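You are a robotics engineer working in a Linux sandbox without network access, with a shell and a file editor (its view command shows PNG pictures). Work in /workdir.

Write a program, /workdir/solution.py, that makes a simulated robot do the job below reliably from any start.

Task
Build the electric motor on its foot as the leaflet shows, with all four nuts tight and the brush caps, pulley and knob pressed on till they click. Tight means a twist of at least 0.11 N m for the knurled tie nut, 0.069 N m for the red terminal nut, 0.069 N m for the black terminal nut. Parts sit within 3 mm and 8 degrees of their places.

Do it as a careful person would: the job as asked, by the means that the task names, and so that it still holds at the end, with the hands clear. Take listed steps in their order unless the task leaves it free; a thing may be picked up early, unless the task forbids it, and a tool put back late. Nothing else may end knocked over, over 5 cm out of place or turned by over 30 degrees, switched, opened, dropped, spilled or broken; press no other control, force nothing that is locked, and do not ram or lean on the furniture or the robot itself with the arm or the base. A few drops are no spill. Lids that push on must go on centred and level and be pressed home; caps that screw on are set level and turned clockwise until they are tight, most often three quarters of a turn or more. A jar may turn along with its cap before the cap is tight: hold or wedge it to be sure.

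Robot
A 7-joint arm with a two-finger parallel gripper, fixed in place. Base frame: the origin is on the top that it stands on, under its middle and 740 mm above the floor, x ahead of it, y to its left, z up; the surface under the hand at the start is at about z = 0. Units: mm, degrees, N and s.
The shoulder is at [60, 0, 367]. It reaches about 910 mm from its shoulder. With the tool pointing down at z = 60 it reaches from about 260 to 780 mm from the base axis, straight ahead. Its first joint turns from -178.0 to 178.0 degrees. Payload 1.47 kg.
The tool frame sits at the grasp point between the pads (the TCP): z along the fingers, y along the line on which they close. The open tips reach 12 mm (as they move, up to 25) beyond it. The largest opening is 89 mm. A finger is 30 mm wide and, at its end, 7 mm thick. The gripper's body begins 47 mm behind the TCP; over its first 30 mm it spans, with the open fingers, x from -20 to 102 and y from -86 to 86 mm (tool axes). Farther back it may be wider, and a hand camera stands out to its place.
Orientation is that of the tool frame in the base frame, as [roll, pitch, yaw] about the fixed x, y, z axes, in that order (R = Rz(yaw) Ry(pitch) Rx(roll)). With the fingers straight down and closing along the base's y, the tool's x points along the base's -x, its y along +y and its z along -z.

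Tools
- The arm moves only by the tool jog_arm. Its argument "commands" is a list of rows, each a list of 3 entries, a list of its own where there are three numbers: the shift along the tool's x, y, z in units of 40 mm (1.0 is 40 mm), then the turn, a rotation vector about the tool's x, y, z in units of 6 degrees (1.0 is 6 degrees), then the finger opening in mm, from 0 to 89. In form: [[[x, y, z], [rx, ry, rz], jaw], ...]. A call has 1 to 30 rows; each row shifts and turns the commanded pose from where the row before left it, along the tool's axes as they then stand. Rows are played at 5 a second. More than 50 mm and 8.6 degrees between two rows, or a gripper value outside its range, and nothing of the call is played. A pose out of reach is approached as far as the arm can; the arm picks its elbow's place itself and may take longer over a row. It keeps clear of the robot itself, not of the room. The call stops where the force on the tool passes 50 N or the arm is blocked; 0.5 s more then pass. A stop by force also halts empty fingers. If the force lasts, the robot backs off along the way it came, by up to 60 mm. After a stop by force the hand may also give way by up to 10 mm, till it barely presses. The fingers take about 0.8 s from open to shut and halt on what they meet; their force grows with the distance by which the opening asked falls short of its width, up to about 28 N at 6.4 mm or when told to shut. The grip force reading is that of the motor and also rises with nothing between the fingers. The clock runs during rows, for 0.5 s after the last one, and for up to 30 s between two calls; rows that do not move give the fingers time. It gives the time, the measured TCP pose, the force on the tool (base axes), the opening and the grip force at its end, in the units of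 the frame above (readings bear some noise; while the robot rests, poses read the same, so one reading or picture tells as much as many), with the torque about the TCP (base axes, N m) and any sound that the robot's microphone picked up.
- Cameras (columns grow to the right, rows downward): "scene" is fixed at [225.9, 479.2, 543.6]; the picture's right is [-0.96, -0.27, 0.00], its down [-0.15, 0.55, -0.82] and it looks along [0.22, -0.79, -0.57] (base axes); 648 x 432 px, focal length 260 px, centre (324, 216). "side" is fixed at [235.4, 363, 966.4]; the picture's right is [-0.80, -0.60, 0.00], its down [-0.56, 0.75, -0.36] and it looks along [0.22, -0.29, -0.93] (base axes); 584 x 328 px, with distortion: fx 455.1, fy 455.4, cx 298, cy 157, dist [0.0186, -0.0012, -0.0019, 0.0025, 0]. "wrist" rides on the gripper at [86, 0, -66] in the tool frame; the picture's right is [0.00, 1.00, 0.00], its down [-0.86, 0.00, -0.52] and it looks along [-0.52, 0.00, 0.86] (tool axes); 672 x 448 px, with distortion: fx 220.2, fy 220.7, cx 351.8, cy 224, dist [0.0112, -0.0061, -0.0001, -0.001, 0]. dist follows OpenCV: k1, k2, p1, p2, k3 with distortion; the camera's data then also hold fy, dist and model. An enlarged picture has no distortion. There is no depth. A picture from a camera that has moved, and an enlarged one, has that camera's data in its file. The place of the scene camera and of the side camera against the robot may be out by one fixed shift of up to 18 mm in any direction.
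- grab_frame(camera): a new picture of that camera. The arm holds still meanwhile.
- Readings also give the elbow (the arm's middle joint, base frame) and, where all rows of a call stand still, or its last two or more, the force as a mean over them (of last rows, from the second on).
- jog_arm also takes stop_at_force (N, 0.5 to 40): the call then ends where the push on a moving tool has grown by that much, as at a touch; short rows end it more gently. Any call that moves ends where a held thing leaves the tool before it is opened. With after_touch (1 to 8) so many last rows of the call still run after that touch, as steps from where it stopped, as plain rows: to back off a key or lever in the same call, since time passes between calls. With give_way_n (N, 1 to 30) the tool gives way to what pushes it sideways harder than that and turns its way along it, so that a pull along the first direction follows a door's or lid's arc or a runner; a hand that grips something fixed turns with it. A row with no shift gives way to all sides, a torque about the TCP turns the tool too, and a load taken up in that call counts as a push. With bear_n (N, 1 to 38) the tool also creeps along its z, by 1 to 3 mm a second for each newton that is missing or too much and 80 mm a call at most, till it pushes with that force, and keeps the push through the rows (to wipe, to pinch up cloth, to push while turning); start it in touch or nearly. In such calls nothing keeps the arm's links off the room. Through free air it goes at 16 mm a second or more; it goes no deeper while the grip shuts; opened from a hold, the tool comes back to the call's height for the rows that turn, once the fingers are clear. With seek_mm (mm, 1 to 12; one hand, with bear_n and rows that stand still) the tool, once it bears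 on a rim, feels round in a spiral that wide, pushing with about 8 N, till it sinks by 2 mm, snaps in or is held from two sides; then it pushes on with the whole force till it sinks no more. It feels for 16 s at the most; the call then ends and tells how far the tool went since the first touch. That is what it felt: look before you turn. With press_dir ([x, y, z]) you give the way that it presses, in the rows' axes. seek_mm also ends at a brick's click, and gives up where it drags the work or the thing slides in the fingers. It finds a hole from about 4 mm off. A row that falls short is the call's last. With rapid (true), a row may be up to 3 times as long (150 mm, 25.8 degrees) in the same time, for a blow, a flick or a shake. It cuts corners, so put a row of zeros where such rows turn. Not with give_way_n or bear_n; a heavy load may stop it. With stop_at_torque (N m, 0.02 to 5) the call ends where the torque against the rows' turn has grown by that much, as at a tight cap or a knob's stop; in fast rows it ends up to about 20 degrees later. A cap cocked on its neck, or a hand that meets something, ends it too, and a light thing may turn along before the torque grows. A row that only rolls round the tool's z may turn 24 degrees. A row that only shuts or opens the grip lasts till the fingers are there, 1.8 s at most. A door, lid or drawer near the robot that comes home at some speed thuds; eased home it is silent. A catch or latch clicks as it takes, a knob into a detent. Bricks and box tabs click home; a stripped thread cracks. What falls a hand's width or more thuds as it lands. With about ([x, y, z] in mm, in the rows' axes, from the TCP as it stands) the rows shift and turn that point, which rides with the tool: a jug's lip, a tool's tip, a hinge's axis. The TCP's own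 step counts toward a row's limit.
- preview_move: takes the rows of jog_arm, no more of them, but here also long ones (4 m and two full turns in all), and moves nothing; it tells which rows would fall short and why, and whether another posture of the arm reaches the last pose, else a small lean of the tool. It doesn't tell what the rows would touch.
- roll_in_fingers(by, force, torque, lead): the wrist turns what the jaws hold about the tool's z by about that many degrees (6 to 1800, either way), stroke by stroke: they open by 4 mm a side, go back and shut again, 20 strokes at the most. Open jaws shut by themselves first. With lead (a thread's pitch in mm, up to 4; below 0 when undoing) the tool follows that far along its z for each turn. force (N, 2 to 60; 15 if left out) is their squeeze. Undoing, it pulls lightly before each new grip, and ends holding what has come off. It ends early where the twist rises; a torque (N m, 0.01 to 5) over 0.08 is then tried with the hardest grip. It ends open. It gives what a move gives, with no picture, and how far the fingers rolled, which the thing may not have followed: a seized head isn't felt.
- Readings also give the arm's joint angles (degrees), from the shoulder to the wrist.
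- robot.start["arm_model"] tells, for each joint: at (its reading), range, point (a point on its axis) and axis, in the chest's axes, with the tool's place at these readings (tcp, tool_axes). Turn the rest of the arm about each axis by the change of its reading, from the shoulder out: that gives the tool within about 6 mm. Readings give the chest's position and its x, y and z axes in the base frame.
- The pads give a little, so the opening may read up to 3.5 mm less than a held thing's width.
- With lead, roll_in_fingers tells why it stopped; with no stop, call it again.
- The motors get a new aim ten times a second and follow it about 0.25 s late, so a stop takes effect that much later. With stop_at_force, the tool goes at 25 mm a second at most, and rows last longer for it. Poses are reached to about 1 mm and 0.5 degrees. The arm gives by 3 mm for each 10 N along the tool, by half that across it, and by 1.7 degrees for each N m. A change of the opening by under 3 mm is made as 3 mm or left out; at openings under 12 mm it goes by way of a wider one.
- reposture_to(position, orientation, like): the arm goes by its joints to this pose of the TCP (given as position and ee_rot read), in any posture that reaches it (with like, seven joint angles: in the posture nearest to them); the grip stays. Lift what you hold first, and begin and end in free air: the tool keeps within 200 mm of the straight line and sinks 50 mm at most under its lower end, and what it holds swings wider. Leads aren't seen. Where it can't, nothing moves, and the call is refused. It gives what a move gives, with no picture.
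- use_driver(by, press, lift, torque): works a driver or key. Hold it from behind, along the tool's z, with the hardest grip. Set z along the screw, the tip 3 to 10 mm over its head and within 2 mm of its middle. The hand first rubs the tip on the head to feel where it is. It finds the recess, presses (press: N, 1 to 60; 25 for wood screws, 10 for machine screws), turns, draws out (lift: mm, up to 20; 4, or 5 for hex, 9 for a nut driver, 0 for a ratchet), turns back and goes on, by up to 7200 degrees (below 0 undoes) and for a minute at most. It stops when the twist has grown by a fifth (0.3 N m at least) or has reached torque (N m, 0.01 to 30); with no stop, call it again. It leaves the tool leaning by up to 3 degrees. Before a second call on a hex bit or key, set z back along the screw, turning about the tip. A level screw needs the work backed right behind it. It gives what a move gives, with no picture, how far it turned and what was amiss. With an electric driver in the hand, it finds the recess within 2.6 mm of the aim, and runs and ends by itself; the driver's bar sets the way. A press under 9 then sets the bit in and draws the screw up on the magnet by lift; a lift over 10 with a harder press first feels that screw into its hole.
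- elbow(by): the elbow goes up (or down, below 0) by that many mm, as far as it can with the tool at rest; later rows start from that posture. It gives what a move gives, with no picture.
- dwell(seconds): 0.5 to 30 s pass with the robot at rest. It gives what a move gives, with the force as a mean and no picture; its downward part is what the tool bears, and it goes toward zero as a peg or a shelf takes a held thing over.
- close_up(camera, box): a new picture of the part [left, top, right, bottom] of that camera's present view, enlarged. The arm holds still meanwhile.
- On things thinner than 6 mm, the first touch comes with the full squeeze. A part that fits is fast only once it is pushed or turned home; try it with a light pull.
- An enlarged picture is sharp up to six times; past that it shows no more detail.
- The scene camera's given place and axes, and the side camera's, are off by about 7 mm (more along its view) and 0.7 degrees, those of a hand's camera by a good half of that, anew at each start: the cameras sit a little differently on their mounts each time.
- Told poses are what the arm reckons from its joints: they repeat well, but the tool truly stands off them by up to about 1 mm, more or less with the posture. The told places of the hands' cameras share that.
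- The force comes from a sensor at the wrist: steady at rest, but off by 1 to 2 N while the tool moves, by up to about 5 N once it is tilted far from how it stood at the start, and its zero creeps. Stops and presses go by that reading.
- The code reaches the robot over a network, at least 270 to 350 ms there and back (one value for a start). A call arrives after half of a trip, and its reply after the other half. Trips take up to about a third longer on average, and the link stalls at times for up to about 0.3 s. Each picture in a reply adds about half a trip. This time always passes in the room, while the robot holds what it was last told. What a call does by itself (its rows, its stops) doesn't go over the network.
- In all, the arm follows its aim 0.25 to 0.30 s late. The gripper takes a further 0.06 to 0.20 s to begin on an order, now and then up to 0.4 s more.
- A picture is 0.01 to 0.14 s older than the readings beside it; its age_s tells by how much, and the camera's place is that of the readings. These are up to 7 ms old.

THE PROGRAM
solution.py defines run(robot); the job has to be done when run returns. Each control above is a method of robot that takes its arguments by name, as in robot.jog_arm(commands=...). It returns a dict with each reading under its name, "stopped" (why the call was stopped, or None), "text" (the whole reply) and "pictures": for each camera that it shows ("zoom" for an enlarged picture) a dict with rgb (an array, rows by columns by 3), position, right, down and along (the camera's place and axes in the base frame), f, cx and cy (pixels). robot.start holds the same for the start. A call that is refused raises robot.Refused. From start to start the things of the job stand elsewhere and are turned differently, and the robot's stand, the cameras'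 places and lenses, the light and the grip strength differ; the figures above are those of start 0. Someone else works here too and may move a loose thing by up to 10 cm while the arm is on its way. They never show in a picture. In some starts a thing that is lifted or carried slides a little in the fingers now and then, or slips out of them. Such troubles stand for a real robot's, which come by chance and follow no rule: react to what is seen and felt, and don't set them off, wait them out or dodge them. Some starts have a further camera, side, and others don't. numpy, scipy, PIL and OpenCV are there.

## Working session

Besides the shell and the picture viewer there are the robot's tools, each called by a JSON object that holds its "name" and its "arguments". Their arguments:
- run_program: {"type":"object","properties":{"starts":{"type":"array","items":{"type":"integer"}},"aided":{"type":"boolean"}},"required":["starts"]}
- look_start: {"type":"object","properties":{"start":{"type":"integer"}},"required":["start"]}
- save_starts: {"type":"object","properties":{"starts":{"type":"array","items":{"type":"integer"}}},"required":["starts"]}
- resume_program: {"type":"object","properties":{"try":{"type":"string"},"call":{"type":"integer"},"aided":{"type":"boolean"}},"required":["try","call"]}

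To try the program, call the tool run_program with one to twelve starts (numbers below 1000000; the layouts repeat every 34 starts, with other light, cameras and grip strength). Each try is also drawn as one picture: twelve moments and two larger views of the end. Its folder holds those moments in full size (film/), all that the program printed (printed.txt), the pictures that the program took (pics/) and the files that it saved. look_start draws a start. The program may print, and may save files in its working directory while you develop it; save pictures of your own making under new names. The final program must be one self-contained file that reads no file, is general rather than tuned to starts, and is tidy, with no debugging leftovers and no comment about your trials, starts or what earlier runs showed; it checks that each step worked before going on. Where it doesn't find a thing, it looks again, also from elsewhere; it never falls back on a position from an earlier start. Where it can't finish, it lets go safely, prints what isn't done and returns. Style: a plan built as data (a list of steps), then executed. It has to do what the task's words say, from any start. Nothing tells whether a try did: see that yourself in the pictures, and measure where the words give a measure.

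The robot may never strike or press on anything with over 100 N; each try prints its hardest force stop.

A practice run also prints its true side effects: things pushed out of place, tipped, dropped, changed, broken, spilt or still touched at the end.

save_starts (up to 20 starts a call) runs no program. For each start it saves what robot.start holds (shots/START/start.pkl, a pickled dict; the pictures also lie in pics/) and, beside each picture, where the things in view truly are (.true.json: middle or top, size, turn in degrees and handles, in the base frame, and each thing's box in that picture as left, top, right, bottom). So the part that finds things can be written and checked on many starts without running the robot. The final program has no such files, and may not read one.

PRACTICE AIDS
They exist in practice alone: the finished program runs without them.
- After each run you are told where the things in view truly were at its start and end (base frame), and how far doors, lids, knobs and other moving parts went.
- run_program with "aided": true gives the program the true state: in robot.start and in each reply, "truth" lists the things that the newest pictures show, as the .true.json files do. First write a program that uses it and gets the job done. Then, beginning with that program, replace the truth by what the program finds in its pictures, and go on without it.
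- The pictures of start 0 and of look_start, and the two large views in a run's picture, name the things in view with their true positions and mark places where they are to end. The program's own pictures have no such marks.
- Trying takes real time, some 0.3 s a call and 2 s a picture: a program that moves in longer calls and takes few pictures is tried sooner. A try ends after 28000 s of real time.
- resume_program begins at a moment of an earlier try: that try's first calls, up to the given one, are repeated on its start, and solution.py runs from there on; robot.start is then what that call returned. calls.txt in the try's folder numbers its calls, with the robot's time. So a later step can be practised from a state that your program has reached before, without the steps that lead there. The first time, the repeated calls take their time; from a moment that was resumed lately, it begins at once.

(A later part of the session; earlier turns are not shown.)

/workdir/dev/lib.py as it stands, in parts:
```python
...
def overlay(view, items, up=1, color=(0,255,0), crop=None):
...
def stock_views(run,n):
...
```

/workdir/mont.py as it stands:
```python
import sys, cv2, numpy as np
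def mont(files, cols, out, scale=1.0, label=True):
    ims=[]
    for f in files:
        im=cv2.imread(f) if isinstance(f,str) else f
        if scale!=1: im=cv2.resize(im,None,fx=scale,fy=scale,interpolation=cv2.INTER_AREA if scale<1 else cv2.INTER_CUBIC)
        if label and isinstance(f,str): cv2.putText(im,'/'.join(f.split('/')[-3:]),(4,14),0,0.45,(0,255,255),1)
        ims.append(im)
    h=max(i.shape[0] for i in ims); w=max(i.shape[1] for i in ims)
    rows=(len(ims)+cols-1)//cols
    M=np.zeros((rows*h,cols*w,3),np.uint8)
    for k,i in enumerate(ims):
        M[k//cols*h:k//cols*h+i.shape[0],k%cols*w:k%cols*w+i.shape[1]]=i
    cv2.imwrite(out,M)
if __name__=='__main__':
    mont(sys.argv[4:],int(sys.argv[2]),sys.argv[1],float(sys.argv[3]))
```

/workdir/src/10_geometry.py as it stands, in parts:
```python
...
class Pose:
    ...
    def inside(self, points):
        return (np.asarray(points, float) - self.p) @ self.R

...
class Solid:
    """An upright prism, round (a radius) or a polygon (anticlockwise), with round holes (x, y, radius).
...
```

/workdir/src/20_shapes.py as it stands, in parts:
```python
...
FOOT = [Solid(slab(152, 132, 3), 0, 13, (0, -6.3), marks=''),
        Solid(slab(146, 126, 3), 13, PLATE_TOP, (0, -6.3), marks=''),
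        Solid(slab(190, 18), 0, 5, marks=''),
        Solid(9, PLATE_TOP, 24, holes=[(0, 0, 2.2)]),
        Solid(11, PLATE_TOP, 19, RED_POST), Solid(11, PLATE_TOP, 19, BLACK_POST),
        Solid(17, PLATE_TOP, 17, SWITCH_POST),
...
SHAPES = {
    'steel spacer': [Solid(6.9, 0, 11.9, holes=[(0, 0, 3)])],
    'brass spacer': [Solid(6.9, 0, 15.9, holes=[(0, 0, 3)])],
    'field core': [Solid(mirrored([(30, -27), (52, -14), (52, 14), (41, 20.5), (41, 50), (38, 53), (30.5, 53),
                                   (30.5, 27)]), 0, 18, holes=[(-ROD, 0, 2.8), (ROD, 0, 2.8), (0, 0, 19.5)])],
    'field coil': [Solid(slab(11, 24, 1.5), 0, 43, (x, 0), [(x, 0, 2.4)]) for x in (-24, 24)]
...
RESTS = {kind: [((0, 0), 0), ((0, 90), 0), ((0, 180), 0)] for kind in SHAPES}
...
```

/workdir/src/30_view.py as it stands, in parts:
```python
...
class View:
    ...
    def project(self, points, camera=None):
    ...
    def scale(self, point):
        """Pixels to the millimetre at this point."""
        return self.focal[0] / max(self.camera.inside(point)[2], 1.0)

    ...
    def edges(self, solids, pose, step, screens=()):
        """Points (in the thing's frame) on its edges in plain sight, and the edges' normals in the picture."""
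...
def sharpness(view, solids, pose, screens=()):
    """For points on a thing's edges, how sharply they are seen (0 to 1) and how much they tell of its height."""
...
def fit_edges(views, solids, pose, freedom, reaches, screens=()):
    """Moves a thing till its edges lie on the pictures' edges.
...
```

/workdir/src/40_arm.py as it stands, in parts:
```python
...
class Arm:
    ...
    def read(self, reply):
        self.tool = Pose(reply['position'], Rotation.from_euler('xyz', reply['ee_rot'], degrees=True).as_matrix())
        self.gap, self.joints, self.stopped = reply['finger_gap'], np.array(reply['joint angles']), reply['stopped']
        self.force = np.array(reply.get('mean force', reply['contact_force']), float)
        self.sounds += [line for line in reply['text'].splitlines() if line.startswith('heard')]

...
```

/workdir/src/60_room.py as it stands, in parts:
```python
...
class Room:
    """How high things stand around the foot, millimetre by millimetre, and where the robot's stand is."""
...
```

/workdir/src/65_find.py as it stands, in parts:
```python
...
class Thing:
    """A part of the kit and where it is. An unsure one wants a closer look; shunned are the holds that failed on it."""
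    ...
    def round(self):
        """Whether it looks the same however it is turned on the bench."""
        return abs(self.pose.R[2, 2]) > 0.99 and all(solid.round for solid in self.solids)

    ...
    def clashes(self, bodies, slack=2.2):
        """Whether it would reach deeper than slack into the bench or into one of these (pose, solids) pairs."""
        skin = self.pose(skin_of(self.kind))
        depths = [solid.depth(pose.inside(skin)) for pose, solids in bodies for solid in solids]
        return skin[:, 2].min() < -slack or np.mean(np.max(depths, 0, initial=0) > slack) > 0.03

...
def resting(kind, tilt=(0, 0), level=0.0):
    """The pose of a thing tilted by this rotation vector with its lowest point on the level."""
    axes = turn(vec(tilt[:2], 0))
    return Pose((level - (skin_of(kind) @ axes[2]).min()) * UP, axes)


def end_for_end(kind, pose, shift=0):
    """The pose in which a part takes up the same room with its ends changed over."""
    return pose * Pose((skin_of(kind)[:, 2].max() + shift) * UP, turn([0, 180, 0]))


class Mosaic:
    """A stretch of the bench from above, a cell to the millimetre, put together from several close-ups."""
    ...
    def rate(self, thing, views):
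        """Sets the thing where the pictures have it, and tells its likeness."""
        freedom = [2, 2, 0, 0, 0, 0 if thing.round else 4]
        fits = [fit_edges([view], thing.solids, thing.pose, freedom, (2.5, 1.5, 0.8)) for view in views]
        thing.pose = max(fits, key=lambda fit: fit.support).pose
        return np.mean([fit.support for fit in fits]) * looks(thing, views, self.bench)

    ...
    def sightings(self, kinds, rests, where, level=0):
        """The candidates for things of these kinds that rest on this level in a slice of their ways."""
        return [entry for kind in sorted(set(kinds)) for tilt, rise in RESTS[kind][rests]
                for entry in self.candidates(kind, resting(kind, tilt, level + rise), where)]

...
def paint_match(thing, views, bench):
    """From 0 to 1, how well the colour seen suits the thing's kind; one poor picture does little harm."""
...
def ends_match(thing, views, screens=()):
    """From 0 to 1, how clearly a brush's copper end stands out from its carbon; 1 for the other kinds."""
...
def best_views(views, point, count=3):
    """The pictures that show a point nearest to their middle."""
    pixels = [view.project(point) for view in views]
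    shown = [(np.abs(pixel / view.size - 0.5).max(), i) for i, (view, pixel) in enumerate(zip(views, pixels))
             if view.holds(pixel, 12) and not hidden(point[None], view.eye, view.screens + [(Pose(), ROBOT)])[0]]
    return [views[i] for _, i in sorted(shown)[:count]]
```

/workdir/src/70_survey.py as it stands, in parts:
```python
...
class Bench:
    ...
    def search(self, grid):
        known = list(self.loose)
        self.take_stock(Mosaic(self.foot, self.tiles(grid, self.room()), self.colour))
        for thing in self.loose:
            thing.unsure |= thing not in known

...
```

```bash
cd /workdir; R=runs/061_start; python3 mont.py v/a.png 4 0.6 ${R}213/o/104_* ${R}213/o/105_* ${R}213/o/106_* ${R}209/o/073_* ${R}209/o/076_* ${R}209/o/080_* ${R}210/o/086_* ${R}210/o/087_* ${R}214/o/068_* ${R}214/o/069_* ${R}214/o/070_* ${R}214/o/085_*
```

```text
(no output)
```

View /workdir/v/a.png

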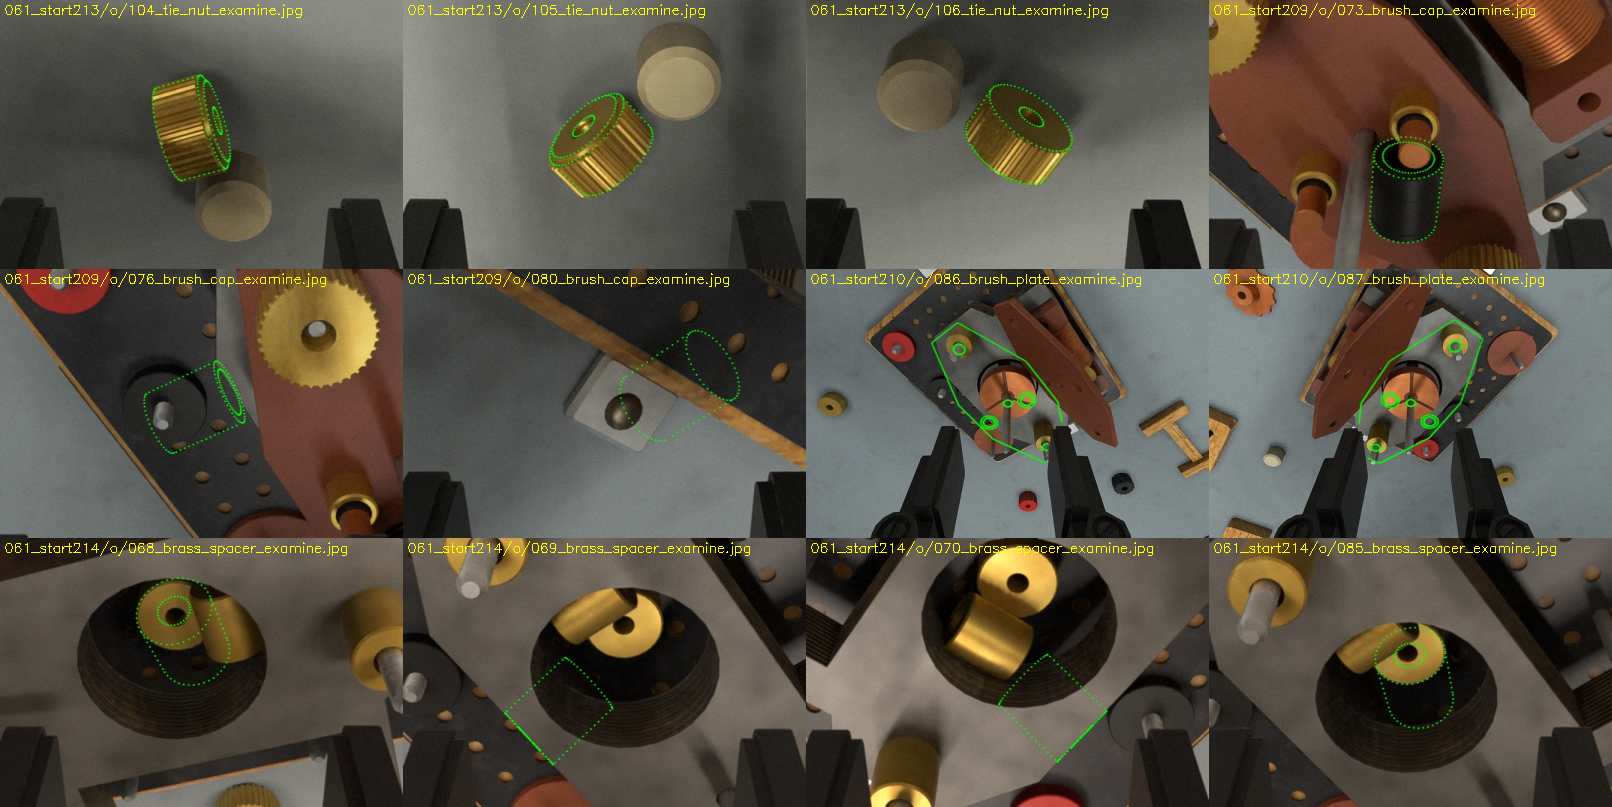

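```bash
cd /workdir && for s in 215 212; do awk '/STEP 1[23] /,/STEP 14 /' runs/061_start$s/trace.txt | grep -B5 -A4 "does not click" | cut -c1-175 | head -24; echo; done; cat > dev/n1.py <<'E'
exec(open('/workdir/dev/lib.py').read())
run='061_start209'
import re
print(len(glob.glob(f'/workdir/runs/{run}/stock_*.pkl')))
n=int(sys.argv[1])
d,V=stock_views(run,n); m=Mosaic(d['foot'],V,d['colour']); foot=d['foot']
known=[t for t in d['loose'] if not t.unsure]+d['built']
print([(t.kind,foot.inside(t.pose.p).round()) for t in d['loose'] if t.unsure])
window = tuple(map(slice, m.corner - Room.CORNER, m.corner - Room.CORNER + m.size))
bodies=[(foot,FOOT)]+[t.body for t in known]
tops=np.round(Room(foot,0,bodies).levels[3][window])
for level in np.unique(tops):
    if 0<level<70 and (tops==level).sum()>250:
        for l,t in sorted(m.sightings(['brush cap'],slice(None),tops==level,level),key=lambda e:-e[0])[:3]:
            vs=best_views(V,t.middle)
            print(level,round(l,2),foot.inside(t.middle).round(),round(t.pose.lean),'paint',round(paint_match(t,vs,m.bench),2),len(vs),'clash',t.clashes(bodies,5))
cv2.imwrite('/workdir/v/a.png',np.hstack([overlay(v,[],2,crop=(foot([20,-7,70]),150)) for v in V]))
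E
grep -c stock runs/061_start209/trace.txt; grep -n stock runs/061_start209/trace.txt | cut -c1-100 | head -12
```

```text
#764 t1477    play {'bear_n': 24} part [  4.6   23.58 105.  ] F [-8.16 -4.8  23.59] gap 0.0 None 
#765 t1480    play {'bear_n': 30} part [  5.6   24.28 104.7 ] F [-8.81 -5.5  29.08] gap 0.0 None 
#766 t1482    play {'bear_n': 36} part [  7.31  25.08 104.5 ] F [-9.16 -6.39 35.12] gap 0.0 None 
#767 t1484    play {} part [  5.    22.38 105.8 ] F [-0.1 -0.1  4.3] gap 0.0 None 
#769 t1486   gauge check brush cap o109 rise -1.0 clarity 0.37 
#769 t1486 TROUBLE it does not click in press carry_out g [  5.  22. 106.] 20.0 None
#776 t1501    play {'stop_at_force': 4} part [  3.89  20.99 107.3 ] F [-0.6 -0.3  0.3] gap 0.0 stopped in row 9: the force  
#777 t1504    play {'bear_n': 12} part [  5.    21.88 105.4 ] F [-2.76 -0.71 10.21] gap 0.0 None 
#778 t1506    play {'bear_n': 18} part [  5.5   22.18 105.2 ] F [-4.64 -2.2  17.28] gap 0.0 None 
#779 t1509    play {'bear_n': 24} part [  5.8   22.58 104.9 ] F [-7.2  -3.65 23.76] gap 0.0 None 
#780 t1511    play {'bear_n': 30} part [  6.5   22.88 104.8 ] F [-8.65 -4.98 29.48] gap 0.0 None 
#781 t1514    play {'bear_n': 36} part [  7.4   23.38 104.3 ] F [-9.87 -5.67 35.18] gap 0.0 None 
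#782 t1516    play {} part [  4.59  21.18 105.7 ] F [ 0.4 -0.2  2.8] gap 0.0 None 
#784 t1517   gauge check brush cap o110 rise -2.0 clarity 0.32 
#796 t1539   EXAMINE brush cap True o113 views 3 clarity 0.8 at [-0.3  12.78 67.25] lean 0.0 was [ 0. 13. 66.] 0.0 paint 0.0
#796 t1539 TROUBLE it does not click in press carry_out g [  0.  12. 137.] 40.0 None
#803 t1558    play {'stop_at_force': 4} part [  3.4   21.99 107.2 ] F [-0.7 -0.3  0.5] gap 0.0 stopped in row 10: the force 
#804 t1561    play {'bear_n': 12} part [  4.9   23.28 105.4 ] F [-3.35 -1.53 10.63] gap 0.0 None 
#805 t1564    play {'bear_n': 18} part [  5.2   23.58 105.1 ] F [-5.41 -2.78 17.29] gap 0.0 None 
#806 t1566    play {'bear_n': 24} part [  5.5   23.98 104.9 ] F [-6.97 -4.22 23.38] gap 0.0 None 
#807 t1569    play {'bear_n': 30} part [  6.3   24.28 104.8 ] F [-8.58 -4.99 29.49] gap 0.0 None 
#808 t1571    play {'bear_n': 36} part [  8.11  25.47 104.4 ] F [-8.51 -5.53 34.77] gap 0.0 None 
#809 t1573    play {} part [  5.6   22.88 106.2 ] F [0.7 0.3 4.4] gap 0.0 None 
#811 t1576   gauge check brush cap o114 rise 1.5 clarity 0.82 

#1456 t2800    play {'bear_n': 30} part [  6.3   22.99 104.9 ] F [-7.74 -2.93 29.06] gap 0.0 None 
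#1457 t2803    play {'bear_n': 36} part [  8.19  23.8  104.6 ] F [-8.09 -3.92 34.91] gap 0.0 None 
#1458 t2805    play {} part [  5.2   22.09 106.6 ] F [2.5 2.2 3.6] gap 0.0 None 
#1460 t2807   gauge check brush cap o181 rise -2.0 clarity 0.35 
#1472 t2827   EXAMINE brush cap True o184 views 3 clarity 0.79 at [-0.45 12.86 67.19] lean 0.0 was [ 0. 13. 66.] 0.0 paint 0.0
#1472 t2827 TROUBLE it does not click in press carry_out g [  0.  13. 137.] 40.0 None
#1479 t2846    play {'stop_at_force': 4} part [  3.6   21.49 107.3 ] F [1.3 1.6 0.3] gap 0.0 stopped in row 9: the force  
#1480 t2848    play {'bear_n': 12} part [  5.1   21.99 105.5 ] F [-0.25  0.63 10.37] gap 0.0 None 
#1481 t2851    play {'bear_n': 18} part [  5.5   22.19 105.3 ] F [-2.39 -0.43 17.47] gap 0.0 None 
#1482 t2853    play {'bear_n': 24} part [  6.4   22.39 105.2 ] F [-4.25 -1.57 23.35] gap 0.0 None 
#1483 t2856    play {'bear_n': 30} part [  6.8   22.79 104.9 ] F [-6.13 -2.21 29.45] gap 0.0 None 
#1484 t2858    play {'bear_n': 36} part [  7.8   23.19 104.5 ] F [-7.61 -3.58 35.56] gap 0.0 None 
#1485 t2860    play {} part [  4.1   20.89 106.  ] F [2.7 1.3 2.2] gap 0.0 None 
#1487 t2862   gauge check brush cap o185 rise 0.5 clarity 0.83 
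#1487 t2862 TROUBLE it does not click in press carry_out g [  2.  20. 104.] 19.9 None
#1494 t2876    play {'stop_at_force': 4} part [  2.9   21.49 107.4 ] F [1.3 1.3 0.4] gap 0.0 stopped in row 8: the force  
#1495 t2878    play {'bear_n': 12} part [  4.1   21.99 105.6 ] F [-1.21 -0.03 10.59] gap 0.0 None 
#1496 t2881    play {'bear_n': 18} part [  4.7   22.29 105.2 ] F [-3.36 -1.28 17.34] gap 0.0 None 
#1497 t2883    play {'bear_n': 24} part [  4.8   22.39 105.  ] F [-5.26 -2.21 23.59] gap 0.0 None 

20
1:#94 t125 stock missing [] low []
15:#147 t246 stock missing [] low []
29:#210 t362 stock missing [] low []
50:#300 t526 stock missing [] low [('brass spacer', [-22.0, 7.0, 44.0], 0)]
87:#428 t766 stock missing [] low [('tie nut', [-22.0, 4.0, 63.0], 0)]
127:#569 t1039 stock missing [] low [('brush cap', [-26.0, -26.0, 51.0], 90)]
129:#597 t1100 stock missing [] low [('brush cap', [-86.0, 12.0, 7.0], 90)]
134:#631 t1177 stock missing [] low [('brush cap', [-83.0, 0.0, 11.0], 57)]
136:#659 t1236 stock missing [] low [('brush cap', [-23.0, -26.0, 51.0], 90)]
138:#751 t1373 stock missing [] low [('brush cap', [86.0, 11.0, 7.0], 90)]
140:#779 t1446 stock missing [] low [('brush cap', [94.0, 4.0, 12.0], 90)]
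146:#818 t1534 stock missing [] low [('brush cap', [-78.0, 17.0, 7.0], 90)]
```

```bash
cd /workdir && for d in runs/0{41,50,51,52,59,60}_*; do cat $d/printed.txt; done | grep -v "is built" | sed -E 's/^The [a-z ]+: //' | sort | uniq -c | sort -rn; ls -d runs/0{41,50,51,52,59,60}_* | wc -l; grep -h -B3 "heard: snap" runs/0{51,52,59,60}_*/trace.txt | grep bear_n | grep snap | grep -oE "bear_n': [0-9]+" | sort | uniq -c; python3 dev/n1.py 6
```

```text
     13 there is no room to take it.
     12 it is not where it was.
      7 the arm was held up on its way.
      6 it does not go on.
      4 the hand has no room at its place.
      4 the fingers met something.
      3 the fingers did not close on it.
      2 the arm stopped in row 4: the held thing left the tool.
      1 it does not sit at its place.
      1 Stopped, as the tie nut could not be fitted. Not done: tie nut, carbon brush, carbon brush, brush cap, brush cap, pulley, black nut, red nut, switch wheel, switch knob.
48
     42 bear_n': 12
     47 bear_n': 18
     13 bear_n': 24
      2 bear_n': 4
20
[('brush cap', array([-26., -26.,  51.]))]
2.0 0.14 [171. 129.   8.] 0 paint 0.63 1 clash False
2.0 0.09 [166. 108.   8.] 0 paint 0.61 2 clash False
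2.0 0.07 [165. 109.  12.] 180 paint 0.42 1 clash False
5.0 0.19 [-81.  11.  11.] 0 paint 0.54 3 clash False
5.0 0.19 [-88.  -6.  11.] 0 paint 0.39 2 clash False
5.0 0.16 [86.  2. 12.] 90 paint 0.41 3 clash False
9.0 0.06 [  32. -171.   15.] 0 paint 0.39 1 clash False
9.0 0.06 [  14. -180.   16.] 90 paint 0.35 2 clash False
9.0 0.05 [  31. -170.   19.] 180 paint 0.41 1 clash False
12.0 0.25 [-9. 77. 19.] 90 paint 0.88 3 clash False
12.0 0.24 [-3. 79. 19.] 90 paint 0.86 3 clash False
12.0 0.24 [-8. 74. 19.] 90 paint 0.87 3 clash False
13.0 0.19 [-47. -68.  20.] 90 paint 0.85 3 clash False
13.0 0.19 [80. 18. 20.] 90 paint 0.62 3 clash False
13.0 0.18 [68. 51. 20.] 90 paint 0.69 3 clash False
14.0 0.23 [-49.  23.  20.] 0 paint 0.84 3 clash False
14.0 0.21 [-49.  23.  24.] 180 paint 0.82 3 clash False
14.0 0.18 [-32. -58.  21.] 90 paint 0.84 3 clash False
17.0 0.1 [ 49. -29.  24.] 90 paint 0.32 3 clash False
17.0 0.08 [ 66. -53.  27.] 180 paint 0.34 3 clash False
17.0 0.06 [ 37. -40.  27.] 180 paint 0.32 3 clash False
19.0 0.22 [-10. -50.  26.] 90 paint 0.78 3 clash False
19.0 0.22 [-19. -48.  26.] 90 paint 0.82 3 clash False
19.0 0.22 [-19. -48.  26.] 90 paint 0.83 3 clash False
43.0 0.0 [-13.  31.  53.] 180 paint 0.0 3 clash False
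43.0 0.0 [-12.  35.  49.] 0 paint 0.0 3 clash False
43.0 0.0 [ 9. 34. 50.] 90 paint 0.0 3 clash False
44.0 0.26 [-27. -32.  51.] 90 paint 0.77 3 clash False
44.0 0.22 [46. 24. 51.] 90 paint 0.77 3 clash False
44.0 0.18 [-50.  22.  51.] 90 paint 0.66 3 clash False
57.0 0.15 [36. 42. 64.] 90 paint 0.51 3 clash False
57.0 0.08 [-17.  54.  63.] 0 paint 0.39 3 clash False
57.0 0.08 [31. 35. 63.] 0 paint 0.38 3 clash False
63.0 0.22 [-30. -26.  70.] 90 paint 0.75 3 clash False
63.0 0.11 [ 20. -25.  69.] 0 paint 0.54 3 clash False
63.0 0.11 [ 16. -25.  73.] 180 paint 0.58 3 clash False
```

View /workdir/v/a.png

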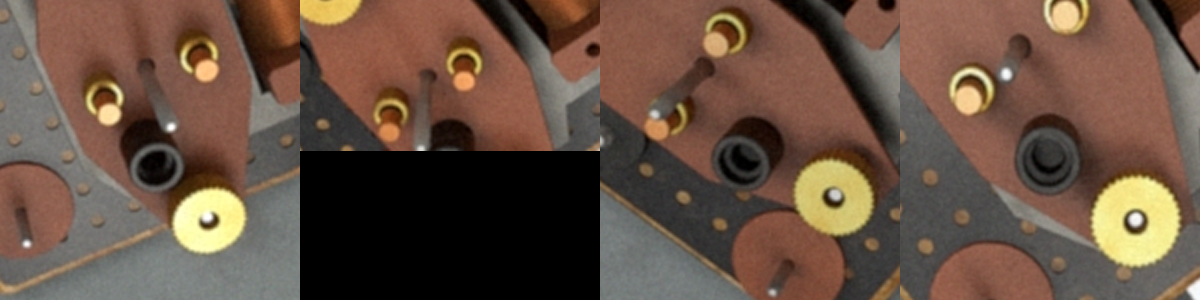

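```bash
cd /workdir && cp -r src src_bak8 && cat > dev/n2.py <<'E'
# test set: searches after which a fallen part was confirmed
import re,glob,pickle,os
import numpy as np
out=[]
for tr in sorted(glob.glob('/workdir/runs/0[3-6]*/trace.txt')):
    run=tr.split('/')[-2]
    if not glob.glob(f'/workdir/runs/{run}/stock_2.pkl'): continue
    n=0; pend=[]
    for l in open(tr):
        if ' stock missing' in l: n+=1; pend.append(n) if n>1 else None
        elif ' STEP ' in l or 'SAB' in l or 'bear_n' in l or 'PARK' in l and False: pend=[]
        m=re.search(r'EXAMINE (.*?) True o\d+ views \d clarity ([\d.]+) at \[(.*?)\] lean ([\d.]+)',l)
        if m and float(m[2])>.53 and pend:
            p=np.array(m[3].split(),float)
            for k in pend[:2]: out.append((run,k,m[1],p,float(m[4])))
            pend=[]
on=[e for e in out if abs(e[3][0])<100 and -85<e[3][1]<72]
print(len(out),len(on))
for e in on: print(e[0],e[1],e[2],e[3].round(),round(e[4]),os.path.isdir(f'/workdir/runs/{e[0]}/pics'))
pickle.dump((out,on),open('/workdir/dev/n2.pkl','wb'))
E
python3 dev/n2.py
```

```text
298 92
031_start69 3 tie nut [ 90. -40.   0.] 0 True
032_start78 3 carbon brush [-48.  26.  17.] 90 True
032_start78 4 carbon brush [-48.  26.  17.] 90 True
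032_start81 2 carbon brush [76. 35.  5.] 90 True
032_start81 3 carbon brush [76. 35.  5.] 90 True
032_start81 8 carbon brush [-59. -71.   6.] 90 True
032_start81 9 carbon brush [-59. -71.   6.] 90 True
032_start81 19 carbon brush [-35. -71.   6.] 90 True
034_start96 2 red nut [ 89. -32.   0.] 0 True
034_start96 3 red nut [ 89. -32.   0.] 0 True
034_start96 4 red nut [ 89. -32.   0.] 0 True
034_start96 5 red nut [ 89. -32.   0.] 0 True
034_start96 6 red nut [ 89. -32.   0.] 0 True
034_start96 7 red nut [ 89. -32.   0.] 0 True
034_start96 8 red nut [ 89. -32.   0.] 0 True
040_start138 2 steel spacer [-16.  49.  14.] 0 True
040_start138 3 steel spacer [-16.  49.  14.] 0 True
040_start138 20 tie nut [-13.   5.  63.] 0 True
040_start138 22 carbon brush [-23.  13.  63.] 0 True
040_start138 23 carbon brush [-23.  13.  63.] 0 True
040_start141 2 steel spacer [-94.  58.   7.] 90 True
040_start141 4 steel spacer [-27. -30.  21.] 90 True
040_start141 5 steel spacer [-27. -30.  21.] 90 True
040_start141 24 carbon brush [-10.  26.  47.] 90 True
040_start141 25 carbon brush [-10.  26.  47.] 90 True
040_start141 26 carbon brush [-10.  27.  47.] 90 True
040_start141 27 carbon brush [-10.  27.  47.] 90 True
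040_start141 28 carbon brush [-10.  26.  47.] 90 True
040_start141 29 carbon brush [-10.  27.  47.] 90 True
040_start141 30 carbon brush [-10.  26.  47.] 90 True
040_start141 31 carbon brush [-10.  27.  47.] 90 True
040_start141 32 carbon brush [-10.  26.  47.] 90 True
040_start141 33 carbon brush [-10.  26.  47.] 90 True
040_start144 2 steel spacer [-46.  53.  14.] 0 True
040_start144 5 brass spacer [-55. -22.  14.] 0 True
040_start144 6 brass spacer [-91. -26.   7.] 90 True
040_start144 7 brass spacer [-91. -26.   7.] 90 True
040_start144 9 field coil [ 3. 59. 26.] 110 True
040_start144 10 field coil [ 3. 59. 26.] 110 True
040_start144 13 armature [ 2. 59. 14.] 73 True
040_start144 14 armature [ 2. 59. 14.] 73 True
040_start144 28 armature [-23.   9.  54.] 94 True
040_start144 29 armature [-23.   9.  54.] 94 True
040_start150 2 steel spacer [-42.  21.  14.] 0 True
040_start150 3 steel spacer [-27.  40.  21.] 90 True
040_start150 4 steel spacer [-27.  40.  21.] 90 True
040_start150 15 brass spacer [-30. -44.  21.] 90 True
040_start150 16 brass spacer [-72. -25.  21.] 90 True
040_start150 17 brass spacer [-72. -25.  21.] 90 True
040_start150 25 tie nut [67. 41. 14.] 0 True
040_start150 29 red nut [-10. -58.   7.] 90 True
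040_start150 30 red nut [-10. -58.   7.] 90 True
040_start153 2 steel spacer [-5. 28. 14.] 0 True
040_start153 3 steel spacer [-5. 28. 14.] 0 True
040_start153 6 brass spacer [-62.  42.  14.] 0 True
040_start160 3 carbon brush [ 60. -18.  15.] 83 True
040_start160 4 carbon brush [ 60. -18.  15.] 83 True
040_start160 5 carbon brush [ 60. -18.  15.] 84 True
040_start160 6 carbon brush [ 60. -18.  14.] 82 True
040_start160 7 carbon brush [ 60. -18.  15.] 83 True
040_start160 8 carbon brush [ 60. -18.  14.] 82 True
040_start160 9 carbon brush [ 60. -18.  15.] 82 True
040_start160 10 carbon brush [ 60. -18.  15.] 81 True
040_start160 11 carbon brush [ 60. -18.  15.] 82 True
040_start160 12 carbon brush [ 60. -18.  15.] 82 True
040_start160 13 carbon brush [ 60. -18.  15.] 82 True
040_start160 14 carbon brush [ 60. -18.  15.] 82 True
040_start163 2 steel spacer [38. 13. 14.] 0 True
040_start163 3 steel spacer [38. 13. 14.] 0 True
040_start163 7 armature [11. 60. 18.] 74 True
040_start163 8 armature [11. 60. 18.] 74 True
040_start163 15 armature [10. 60. 16.] 74 True
040_start163 16 armature [10. 60. 16.] 74 True
060_start1071 2 brass spacer [-33.  67.   7.] 90 True
060_start1071 3 brass spacer [-21.  71.   7.] 90 True
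061_start208 3 steel spacer [-46. -13.  21.] 90 True
061_start208 4 steel spacer [-46. -13.  21.] 90 True
061_start208 22 carbon brush [-41.  20.  47.] 90 True
061_start208 23 carbon brush [-41.  20.  47.] 90 True
061_start208 30 carbon brush [-41.  20.  47.] 90 True
061_start208 31 carbon brush [-41.  20.  46.] 85 True
061_start209 4 brass spacer [-22.   8.  44.] 0 True
061_start209 5 tie nut [-22.   4.  63.] 0 True
061_start210 2 steel spacer [-21.   3.  14.] 0 True
061_start210 3 steel spacer [-21.   3.  14.] 0 True
061_start212 9 tie nut [-42.  -2.  70.] 167 True
061_start212 10 tie nut [-42.  -2.  70.] 167 True
061_start212 17 tie nut [-42.  -1.  69.] 170 True
061_start215 5 tie nut [-18.  20.  59.] 16 True
061_start215 6 tie nut [-18.  20.  59.] 16 True
061_start215 8 pulley [25. 33. 60.] 14 True
061_start215 10 red nut [ 14. -59.  14.] 0 True
```

```bash
cd /workdir && cat > dev/n3.py <<'E'
exec(open('/workdir/dev/lib.py').read())
import time
out,on=pickle.load(open('/workdir/dev/n2.pkl','rb'))
cases=[]
for e in on:
    if e[3][2]>11 and not any(c[0]==e[0] and c[2]==e[2] and np.linalg.norm(c[3]-e[3])<3 for c in cases): cases.append(e)
cases+=[('061_start209',6,'brush cap',np.array([20,-7,71.]),180),('061_start214',2,'brass spacer',np.array([-12.7,0,30.]),90)]
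part=int(sys.argv[1]); res=[]
def unexplained(view,solids,pose,screens,drawn):
    points, normals = view.edges(solids, pose, sum(2 * solid.radius for solid in solids) / 130, screens)
    if not len(points): return np.zeros(0),np.zeros(0,bool)
    px=view.project(pose(points)); sh=sharpness(view,solids,pose,screens)[0]
    from scipy.spatial import cKDTree
    P,N=drawn; dd,k=cKDTree(P).query(px,k=4)
    same=((dd<1.0*view.scale(pose.p))&(np.abs((N[k]*normals[:,None]).sum(-1))>.9)).any(1)
    return sh,same
for run,n,kind,p,lean in cases[part::2]:
    t0=time.time()
    try: d,V=stock_views(run,n)
    except Exception as ex: print(run,n,'skip',ex); continue
    foot=d['foot']; m=Mosaic(foot,V,d['colour'])
    loose=[Thing(t.kind,t.pose) for t in d['loose'] if t.kind in SHAPES and not (t.kind==kind and t.unsure) and np.linalg.norm(foot.inside(t.pose.p)-p)>12]
    known=loose+[Thing(t.kind,t.pose) for t in d['built']]
    window = tuple(map(slice, m.corner - Room.CORNER, m.corner - Room.CORNER + m.size))
    bodies=[(foot,FOOT)]+[t.body for t in known]
    near=[b for b in bodies if np.linalg.norm(b[0].p-foot.p)<170]
    drawn={}
    for v in V:
        E=[(v.project(po(pt)),nn) for po,so in near for pt,nn in [v.edges([Solid.__new__(Solid)] and so,po,.8,[b for b in near if b[0] is not po])] if len(pt)]
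        drawn[id(v)]=(np.vstack([e[0] for e in E]),np.vstack([e[1] for e in E])) if len(E) and sum(len(e[0]) for e in E)>4 else (np.zeros((4,2)),np.zeros((4,2)))
    tops=np.round(Room(foot,0,bodies).levels[3][window]); F=[]
    for level in np.unique(tops):
        if 0<level<70 and (tops==level).sum()>250:
            for tilt,rise in RESTS[kind]:
                seeds=m.seeds(kind,resting(kind,tilt,level+rise),tops==level,30)
                if kind=='carbon brush': seeds+=[(s,Thing(kind,end_for_end(kind,t.pose))) for s,t in seeds]
                S=[]
                for s,t in seeds:
                    vs=best_views(V,t.middle)
                    if vs: S.append((s*(.25+.75*paint_match(t,vs,m.bench))*ends_match(t,vs),s,t,vs))
                for _,s,t,vs in sorted(S,key=lambda e:-e[0])[:4]:
                    if any(map(t.overlaps,known)) or t.clashes(bodies,5): continue
                    old=Thing(kind,t.pose); like=m.rate(old,vs)
                    t.pose=fit_edges(vs,t.solids,t.pose,[2,2,2,4,4,4],(2.5,1.5,.8),near).pose
                    U=[unexplained(v,t.solids,t.pose,near,drawn[id(v)]) for v in vs]; sh=np.hstack([u[0] for u in U]); same=np.hstack([u[1] for u in U])
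                    true=min(np.linalg.norm(foot.inside(q)-p) for q in (t.pose.p,t.middle,end_for_end(kind,t.pose).p))<(14 if kind in('armature','field coil') else 7)
                    F.append(dict(true=true,old=like,clar=sh.sum()/(len(sh)+3),un=sh[~same].sum()/(len(sh)+3),un2=sh[~same].sum()/((~same).sum()+20),n=len(sh),paint=paint_match(t,vs,m.bench),ends=ends_match(t,vs),at=foot.inside(t.middle),lean=t.pose.lean,nv=len(vs)))
    res.append((run,n,kind,p,F)); print(run,n,kind,len(F),sum(f['true'] for f in F),round(time.time()-t0),flush=True)
pickle.dump(res,open(f'/workdir/dev/n3_{part}.pkl','wb'))
E
(OMP_NUM_THREADS=1 python3 dev/n3.py 0 > v/n3a.txt 2>&1 &) ; OMP_NUM_THREADS=1 python3 dev/n3.py 1 > v/n3b.txt 2>&1; sleep 20; tail -n 3 v/n3a.txt v/n3b.txt
```

```text
==> v/n3a.txt <==
061_start208 22 carbon brush 93 2 22
061_start209 5 tie nut 134 2 18
061_start212 9 tie nut 130 0 13

==> v/n3b.txt <==
061_start215 5 tie nut 131 2 20
061_start215 10 red nut 122 2 18
061_start214 2 brass spacer 139 0 13
```

```bash
cd /workdir && sleep 25; cat > dev/n4.py <<'E'
import pickle,numpy as np
R=pickle.load(open('/workdir/dev/n3_0.pkl','rb'))+pickle.load(open('/workdir/dev/n3_1.pkl','rb'))
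S={'old':lambda f:f['old'],
 'clar*soft':lambda f:f['clar']*(.4+.6*f['paint'])*f['ends'],
 'un*soft':lambda f:f['un']*(.4+.6*f['paint'])*f['ends'],
 'un*softer':lambda f:f['un']*(.7+.3*f['paint'])*f['ends'],
 'un2*soft':lambda f:f['un2']*(.5+.5*f['paint'])*f['ends'],
 'cl2*soft':lambda f:f['clar']*f['n']/(f['n']+60)*(.5+.5*f['paint'])*f['ends'],
 'un3*soft':lambda f:f['un']*f['n']/(f['n']+60)*(.5+.5*f['paint'])*f['ends']}
print(list(S)); tot={k:[] for k in S}
for run,n,kind,p,F in R:
    T=[f for f in F if f['true']]; line=''
    for k,s in S.items():
        if not T: break
        b=max(map(s,T)); P=[s(f) for f in F if not f['true']]; r=sum(x>b for x in P); tot[k].append(r); line+=' |%2d %.2f %.2f'%(r,b,max(P))
    print(run[:3],run[9:],n,kind[:9].ljust(9),p.round().astype(int),line, '' if not T else 'p%.2f'%max(T,key=S['un*soft'])['paint'])
print({k:(sum(np.array(v)==0),sum(v)) for k,v in tot.items()},len(tot['old']))
E
python3 dev/n4.py
```

```text
['old', 'clar*soft', 'un*soft', 'un*softer', 'un2*soft', 'cl2*soft', 'un3*soft']
032 78 3 carbon br [-48  26  17]  | 0 0.50 0.16 | 0 0.54 0.18 | 0 0.54 0.18 | 0 0.55 0.26 | 0 0.54 0.20 | 0 0.53 0.19 | 0 0.53 0.19 p0.92
040 138 20 tie nut   [-13   5  63]  | 0 0.37 0.21 | 0 0.74 0.39 | 0 0.71 0.36 | 0 0.73 0.38 | 0 0.74 0.38 | 0 0.71 0.38 | 0 0.68 0.35 p0.91
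040 141 4 steel spa [-27 -30  21]  | 7 0.29 0.48 | 8 0.37 0.58 | 4 0.36 0.41 | 4 0.41 0.45 | 4 0.38 0.42 | 8 0.38 0.57 | 4 0.37 0.42 p0.69
040 144 2 steel spa [-46  53  14]  | 1 0.43 0.57 | 0 0.76 0.54 | 0 0.76 0.54 | 0 0.80 0.58 | 0 0.77 0.55 | 0 0.76 0.54 | 0 0.76 0.54 p0.86
040 144 9 field coi [ 3 59 26]  | 1 0.15 0.16 | 4 0.22 0.35 | 8 0.18 0.35 | 8 0.23 0.41 | 7 0.20 0.35 | 4 0.21 0.32 | 3 0.19 0.32 p0.43
040 144 28 armature  [-23   9  54]  | 0 0.27 0.24 | 0 0.36 0.27 | 0 0.32 0.21 | 0 0.34 0.23 | 0 0.34 0.23 | 0 0.35 0.26 | 0 0.31 0.20 p0.77
040 150 3 steel spa [-27  40  21]  | 8 0.29 0.53 |11 0.39 0.50 | 7 0.38 0.50 |12 0.40 0.54 | 8 0.39 0.51 |11 0.38 0.49 | 8 0.38 0.49 p0.86
040 150 16 brass spa [-72 -25  21]  | 0 0.49 0.23 | 0 0.54 0.32 | 0 0.54 0.31 | 0 0.57 0.40 | 0 0.55 0.32 | 0 0.54 0.32 | 0 0.54 0.31 p0.84
040 153 2 steel spa [-5 28 14]  | 3 0.43 0.55 | 0 0.68 0.58 | 0 0.68 0.58 | 0 0.75 0.64 | 0 0.70 0.59 | 0 0.69 0.58 | 0 0.69 0.58 p0.71
040 160 3 carbon br [ 60 -18  15]  | 0 0.33 0.15 | 0 0.57 0.20 | 0 0.56 0.18 | 0 0.61 0.23 | 0 0.58 0.20 | 0 0.57 0.21 | 0 0.56 0.19 p0.76
040 163 7 armature  [11 60 18]  
061 208 22 carbon br [-41  20  47]  | 0 0.36 0.15 | 0 0.57 0.33 | 0 0.50 0.27 | 0 0.53 0.28 | 0 0.60 0.31 | 0 0.56 0.32 | 0 0.50 0.26 p0.82
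061 209 5 tie nut   [-22   4  63]  | 0 0.50 0.23 | 0 0.79 0.32 | 0 0.79 0.32 | 0 0.81 0.34 | 0 0.79 0.32 | 0 0.76 0.33 | 0 0.76 0.32 p0.91
061 212 9 tie nut   [-42  -2  70]  
061 215 8 pulley    [25 33 60]  | 0 0.24 0.12 | 0 0.63 0.27 | 0 0.55 0.20 | 0 0.59 0.31 | 0 0.63 0.23 | 0 0.61 0.22 | 0 0.53 0.22 p0.79
061 209 6 brush cap [20 -7 71]  |81 0.06 0.26 | 6 0.28 0.34 | 0 0.28 0.25 | 0 0.48 0.39 | 0 0.35 0.30 | 0 0.34 0.34 | 0 0.34 0.28 p0.00
040 138 2 steel spa [-16  49  14]  | 4 0.31 0.49 | 0 0.71 0.50 | 0 0.70 0.45 | 0 0.75 0.53 | 0 0.72 0.48 | 0 0.71 0.48 | 0 0.70 0.47 p0.79
040 138 22 carbon br [-23  13  63]  | 0 0.20 0.13 | 0 0.30 0.12 | 0 0.30 0.12 | 0 0.36 0.18 | 0 0.32 0.13 | 0 0.31 0.13 | 0 0.31 0.13 p0.55
040 141 24 carbon br [-10  26  47]  | 0 0.39 0.15 | 0 0.55 0.23 | 0 0.55 0.20 | 0 0.61 0.26 | 0 0.57 0.22 | 0 0.55 0.24 | 0 0.55 0.20 p0.74
040 144 5 brass spa [-55 -22  14]  | 0 0.41 0.37 | 0 0.73 0.67 | 0 0.73 0.67 | 0 0.80 0.67 | 0 0.75 0.66 | 0 0.73 0.63 | 0 0.73 0.63 p0.74
040 144 13 armature  [ 2 59 14]  
040 150 2 steel spa [-42  21  14]  | 0 0.43 0.43 | 0 0.73 0.50 | 0 0.73 0.48 | 0 0.78 0.53 | 0 0.74 0.50 | 0 0.73 0.49 | 0 0.73 0.49 p0.80
040 150 15 brass spa [-30 -44  21]  | 0 0.42 0.23 | 0 0.55 0.38 | 0 0.54 0.38 | 0 0.57 0.48 | 0 0.56 0.40 | 0 0.56 0.39 | 0 0.54 0.39 p0.81
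040 150 25 tie nut   [67 41 14]  | 0 0.49 0.24 | 0 0.69 0.40 | 0 0.69 0.40 | 0 0.71 0.54 | 0 0.68 0.40 | 0 0.66 0.39 | 0 0.66 0.39 p0.90
040 153 6 brass spa [-62  42  14]  | 0 0.48 0.24 | 0 0.75 0.42 | 0 0.75 0.42 | 0 0.81 0.49 | 0 0.76 0.42 | 0 0.75 0.41 | 0 0.75 0.41 p0.79
040 163 2 steel spa [38 13 14]  | 1 0.38 0.56 | 0 0.71 0.45 | 0 0.71 0.45 | 0 0.80 0.49 | 0 0.73 0.45 | 0 0.72 0.44 | 0 0.72 0.44 p0.67
061 208 3 steel spa [-46 -13  21]  
061 209 4 brass spa [-22   8  44]  | 0 0.46 0.27 | 0 0.74 0.34 | 0 0.73 0.34 | 0 0.74 0.41 | 0 0.74 0.36 | 0 0.73 0.35 | 0 0.71 0.35 p0.95
061 210 2 steel spa [-21   3  14]  | 5 0.33 0.48 | 2 0.70 0.70 | 2 0.70 0.70 | 0 0.79 0.71 | 0 0.72 0.70 | 0 0.71 0.67 | 0 0.71 0.67 p0.64
061 215 5 tie nut   [-18  20  59]  | 0 0.28 0.19 | 0 0.57 0.32 | 0 0.51 0.32 | 0 0.63 0.56 | 0 0.60 0.39 | 0 0.58 0.36 | 0 0.53 0.36 p0.47
061 215 10 red nut   [ 14 -59  14]  | 0 0.39 0.30 | 0 0.64 0.39 | 0 0.64 0.39 | 0 0.70 0.42 | 0 0.65 0.39 | 0 0.63 0.39 | 0 0.63 0.38 p0.75
061 214 2 brass spa [-13   0  30]  
{'old': (np.int64(18), np.int64(111)), 'clar*soft': (np.int64(22), np.int64(31)), 'un*soft': (np.int64(23), np.int64(21)), 'un*softer': (np.int64(24), np.int64(24)), 'un2*soft': (np.int64(24), np.int64(19)), 'cl2*soft': (np.int64(24), np.int64(23)), 'un3*soft': (np.int64(24), np.int64(15))} 27
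```

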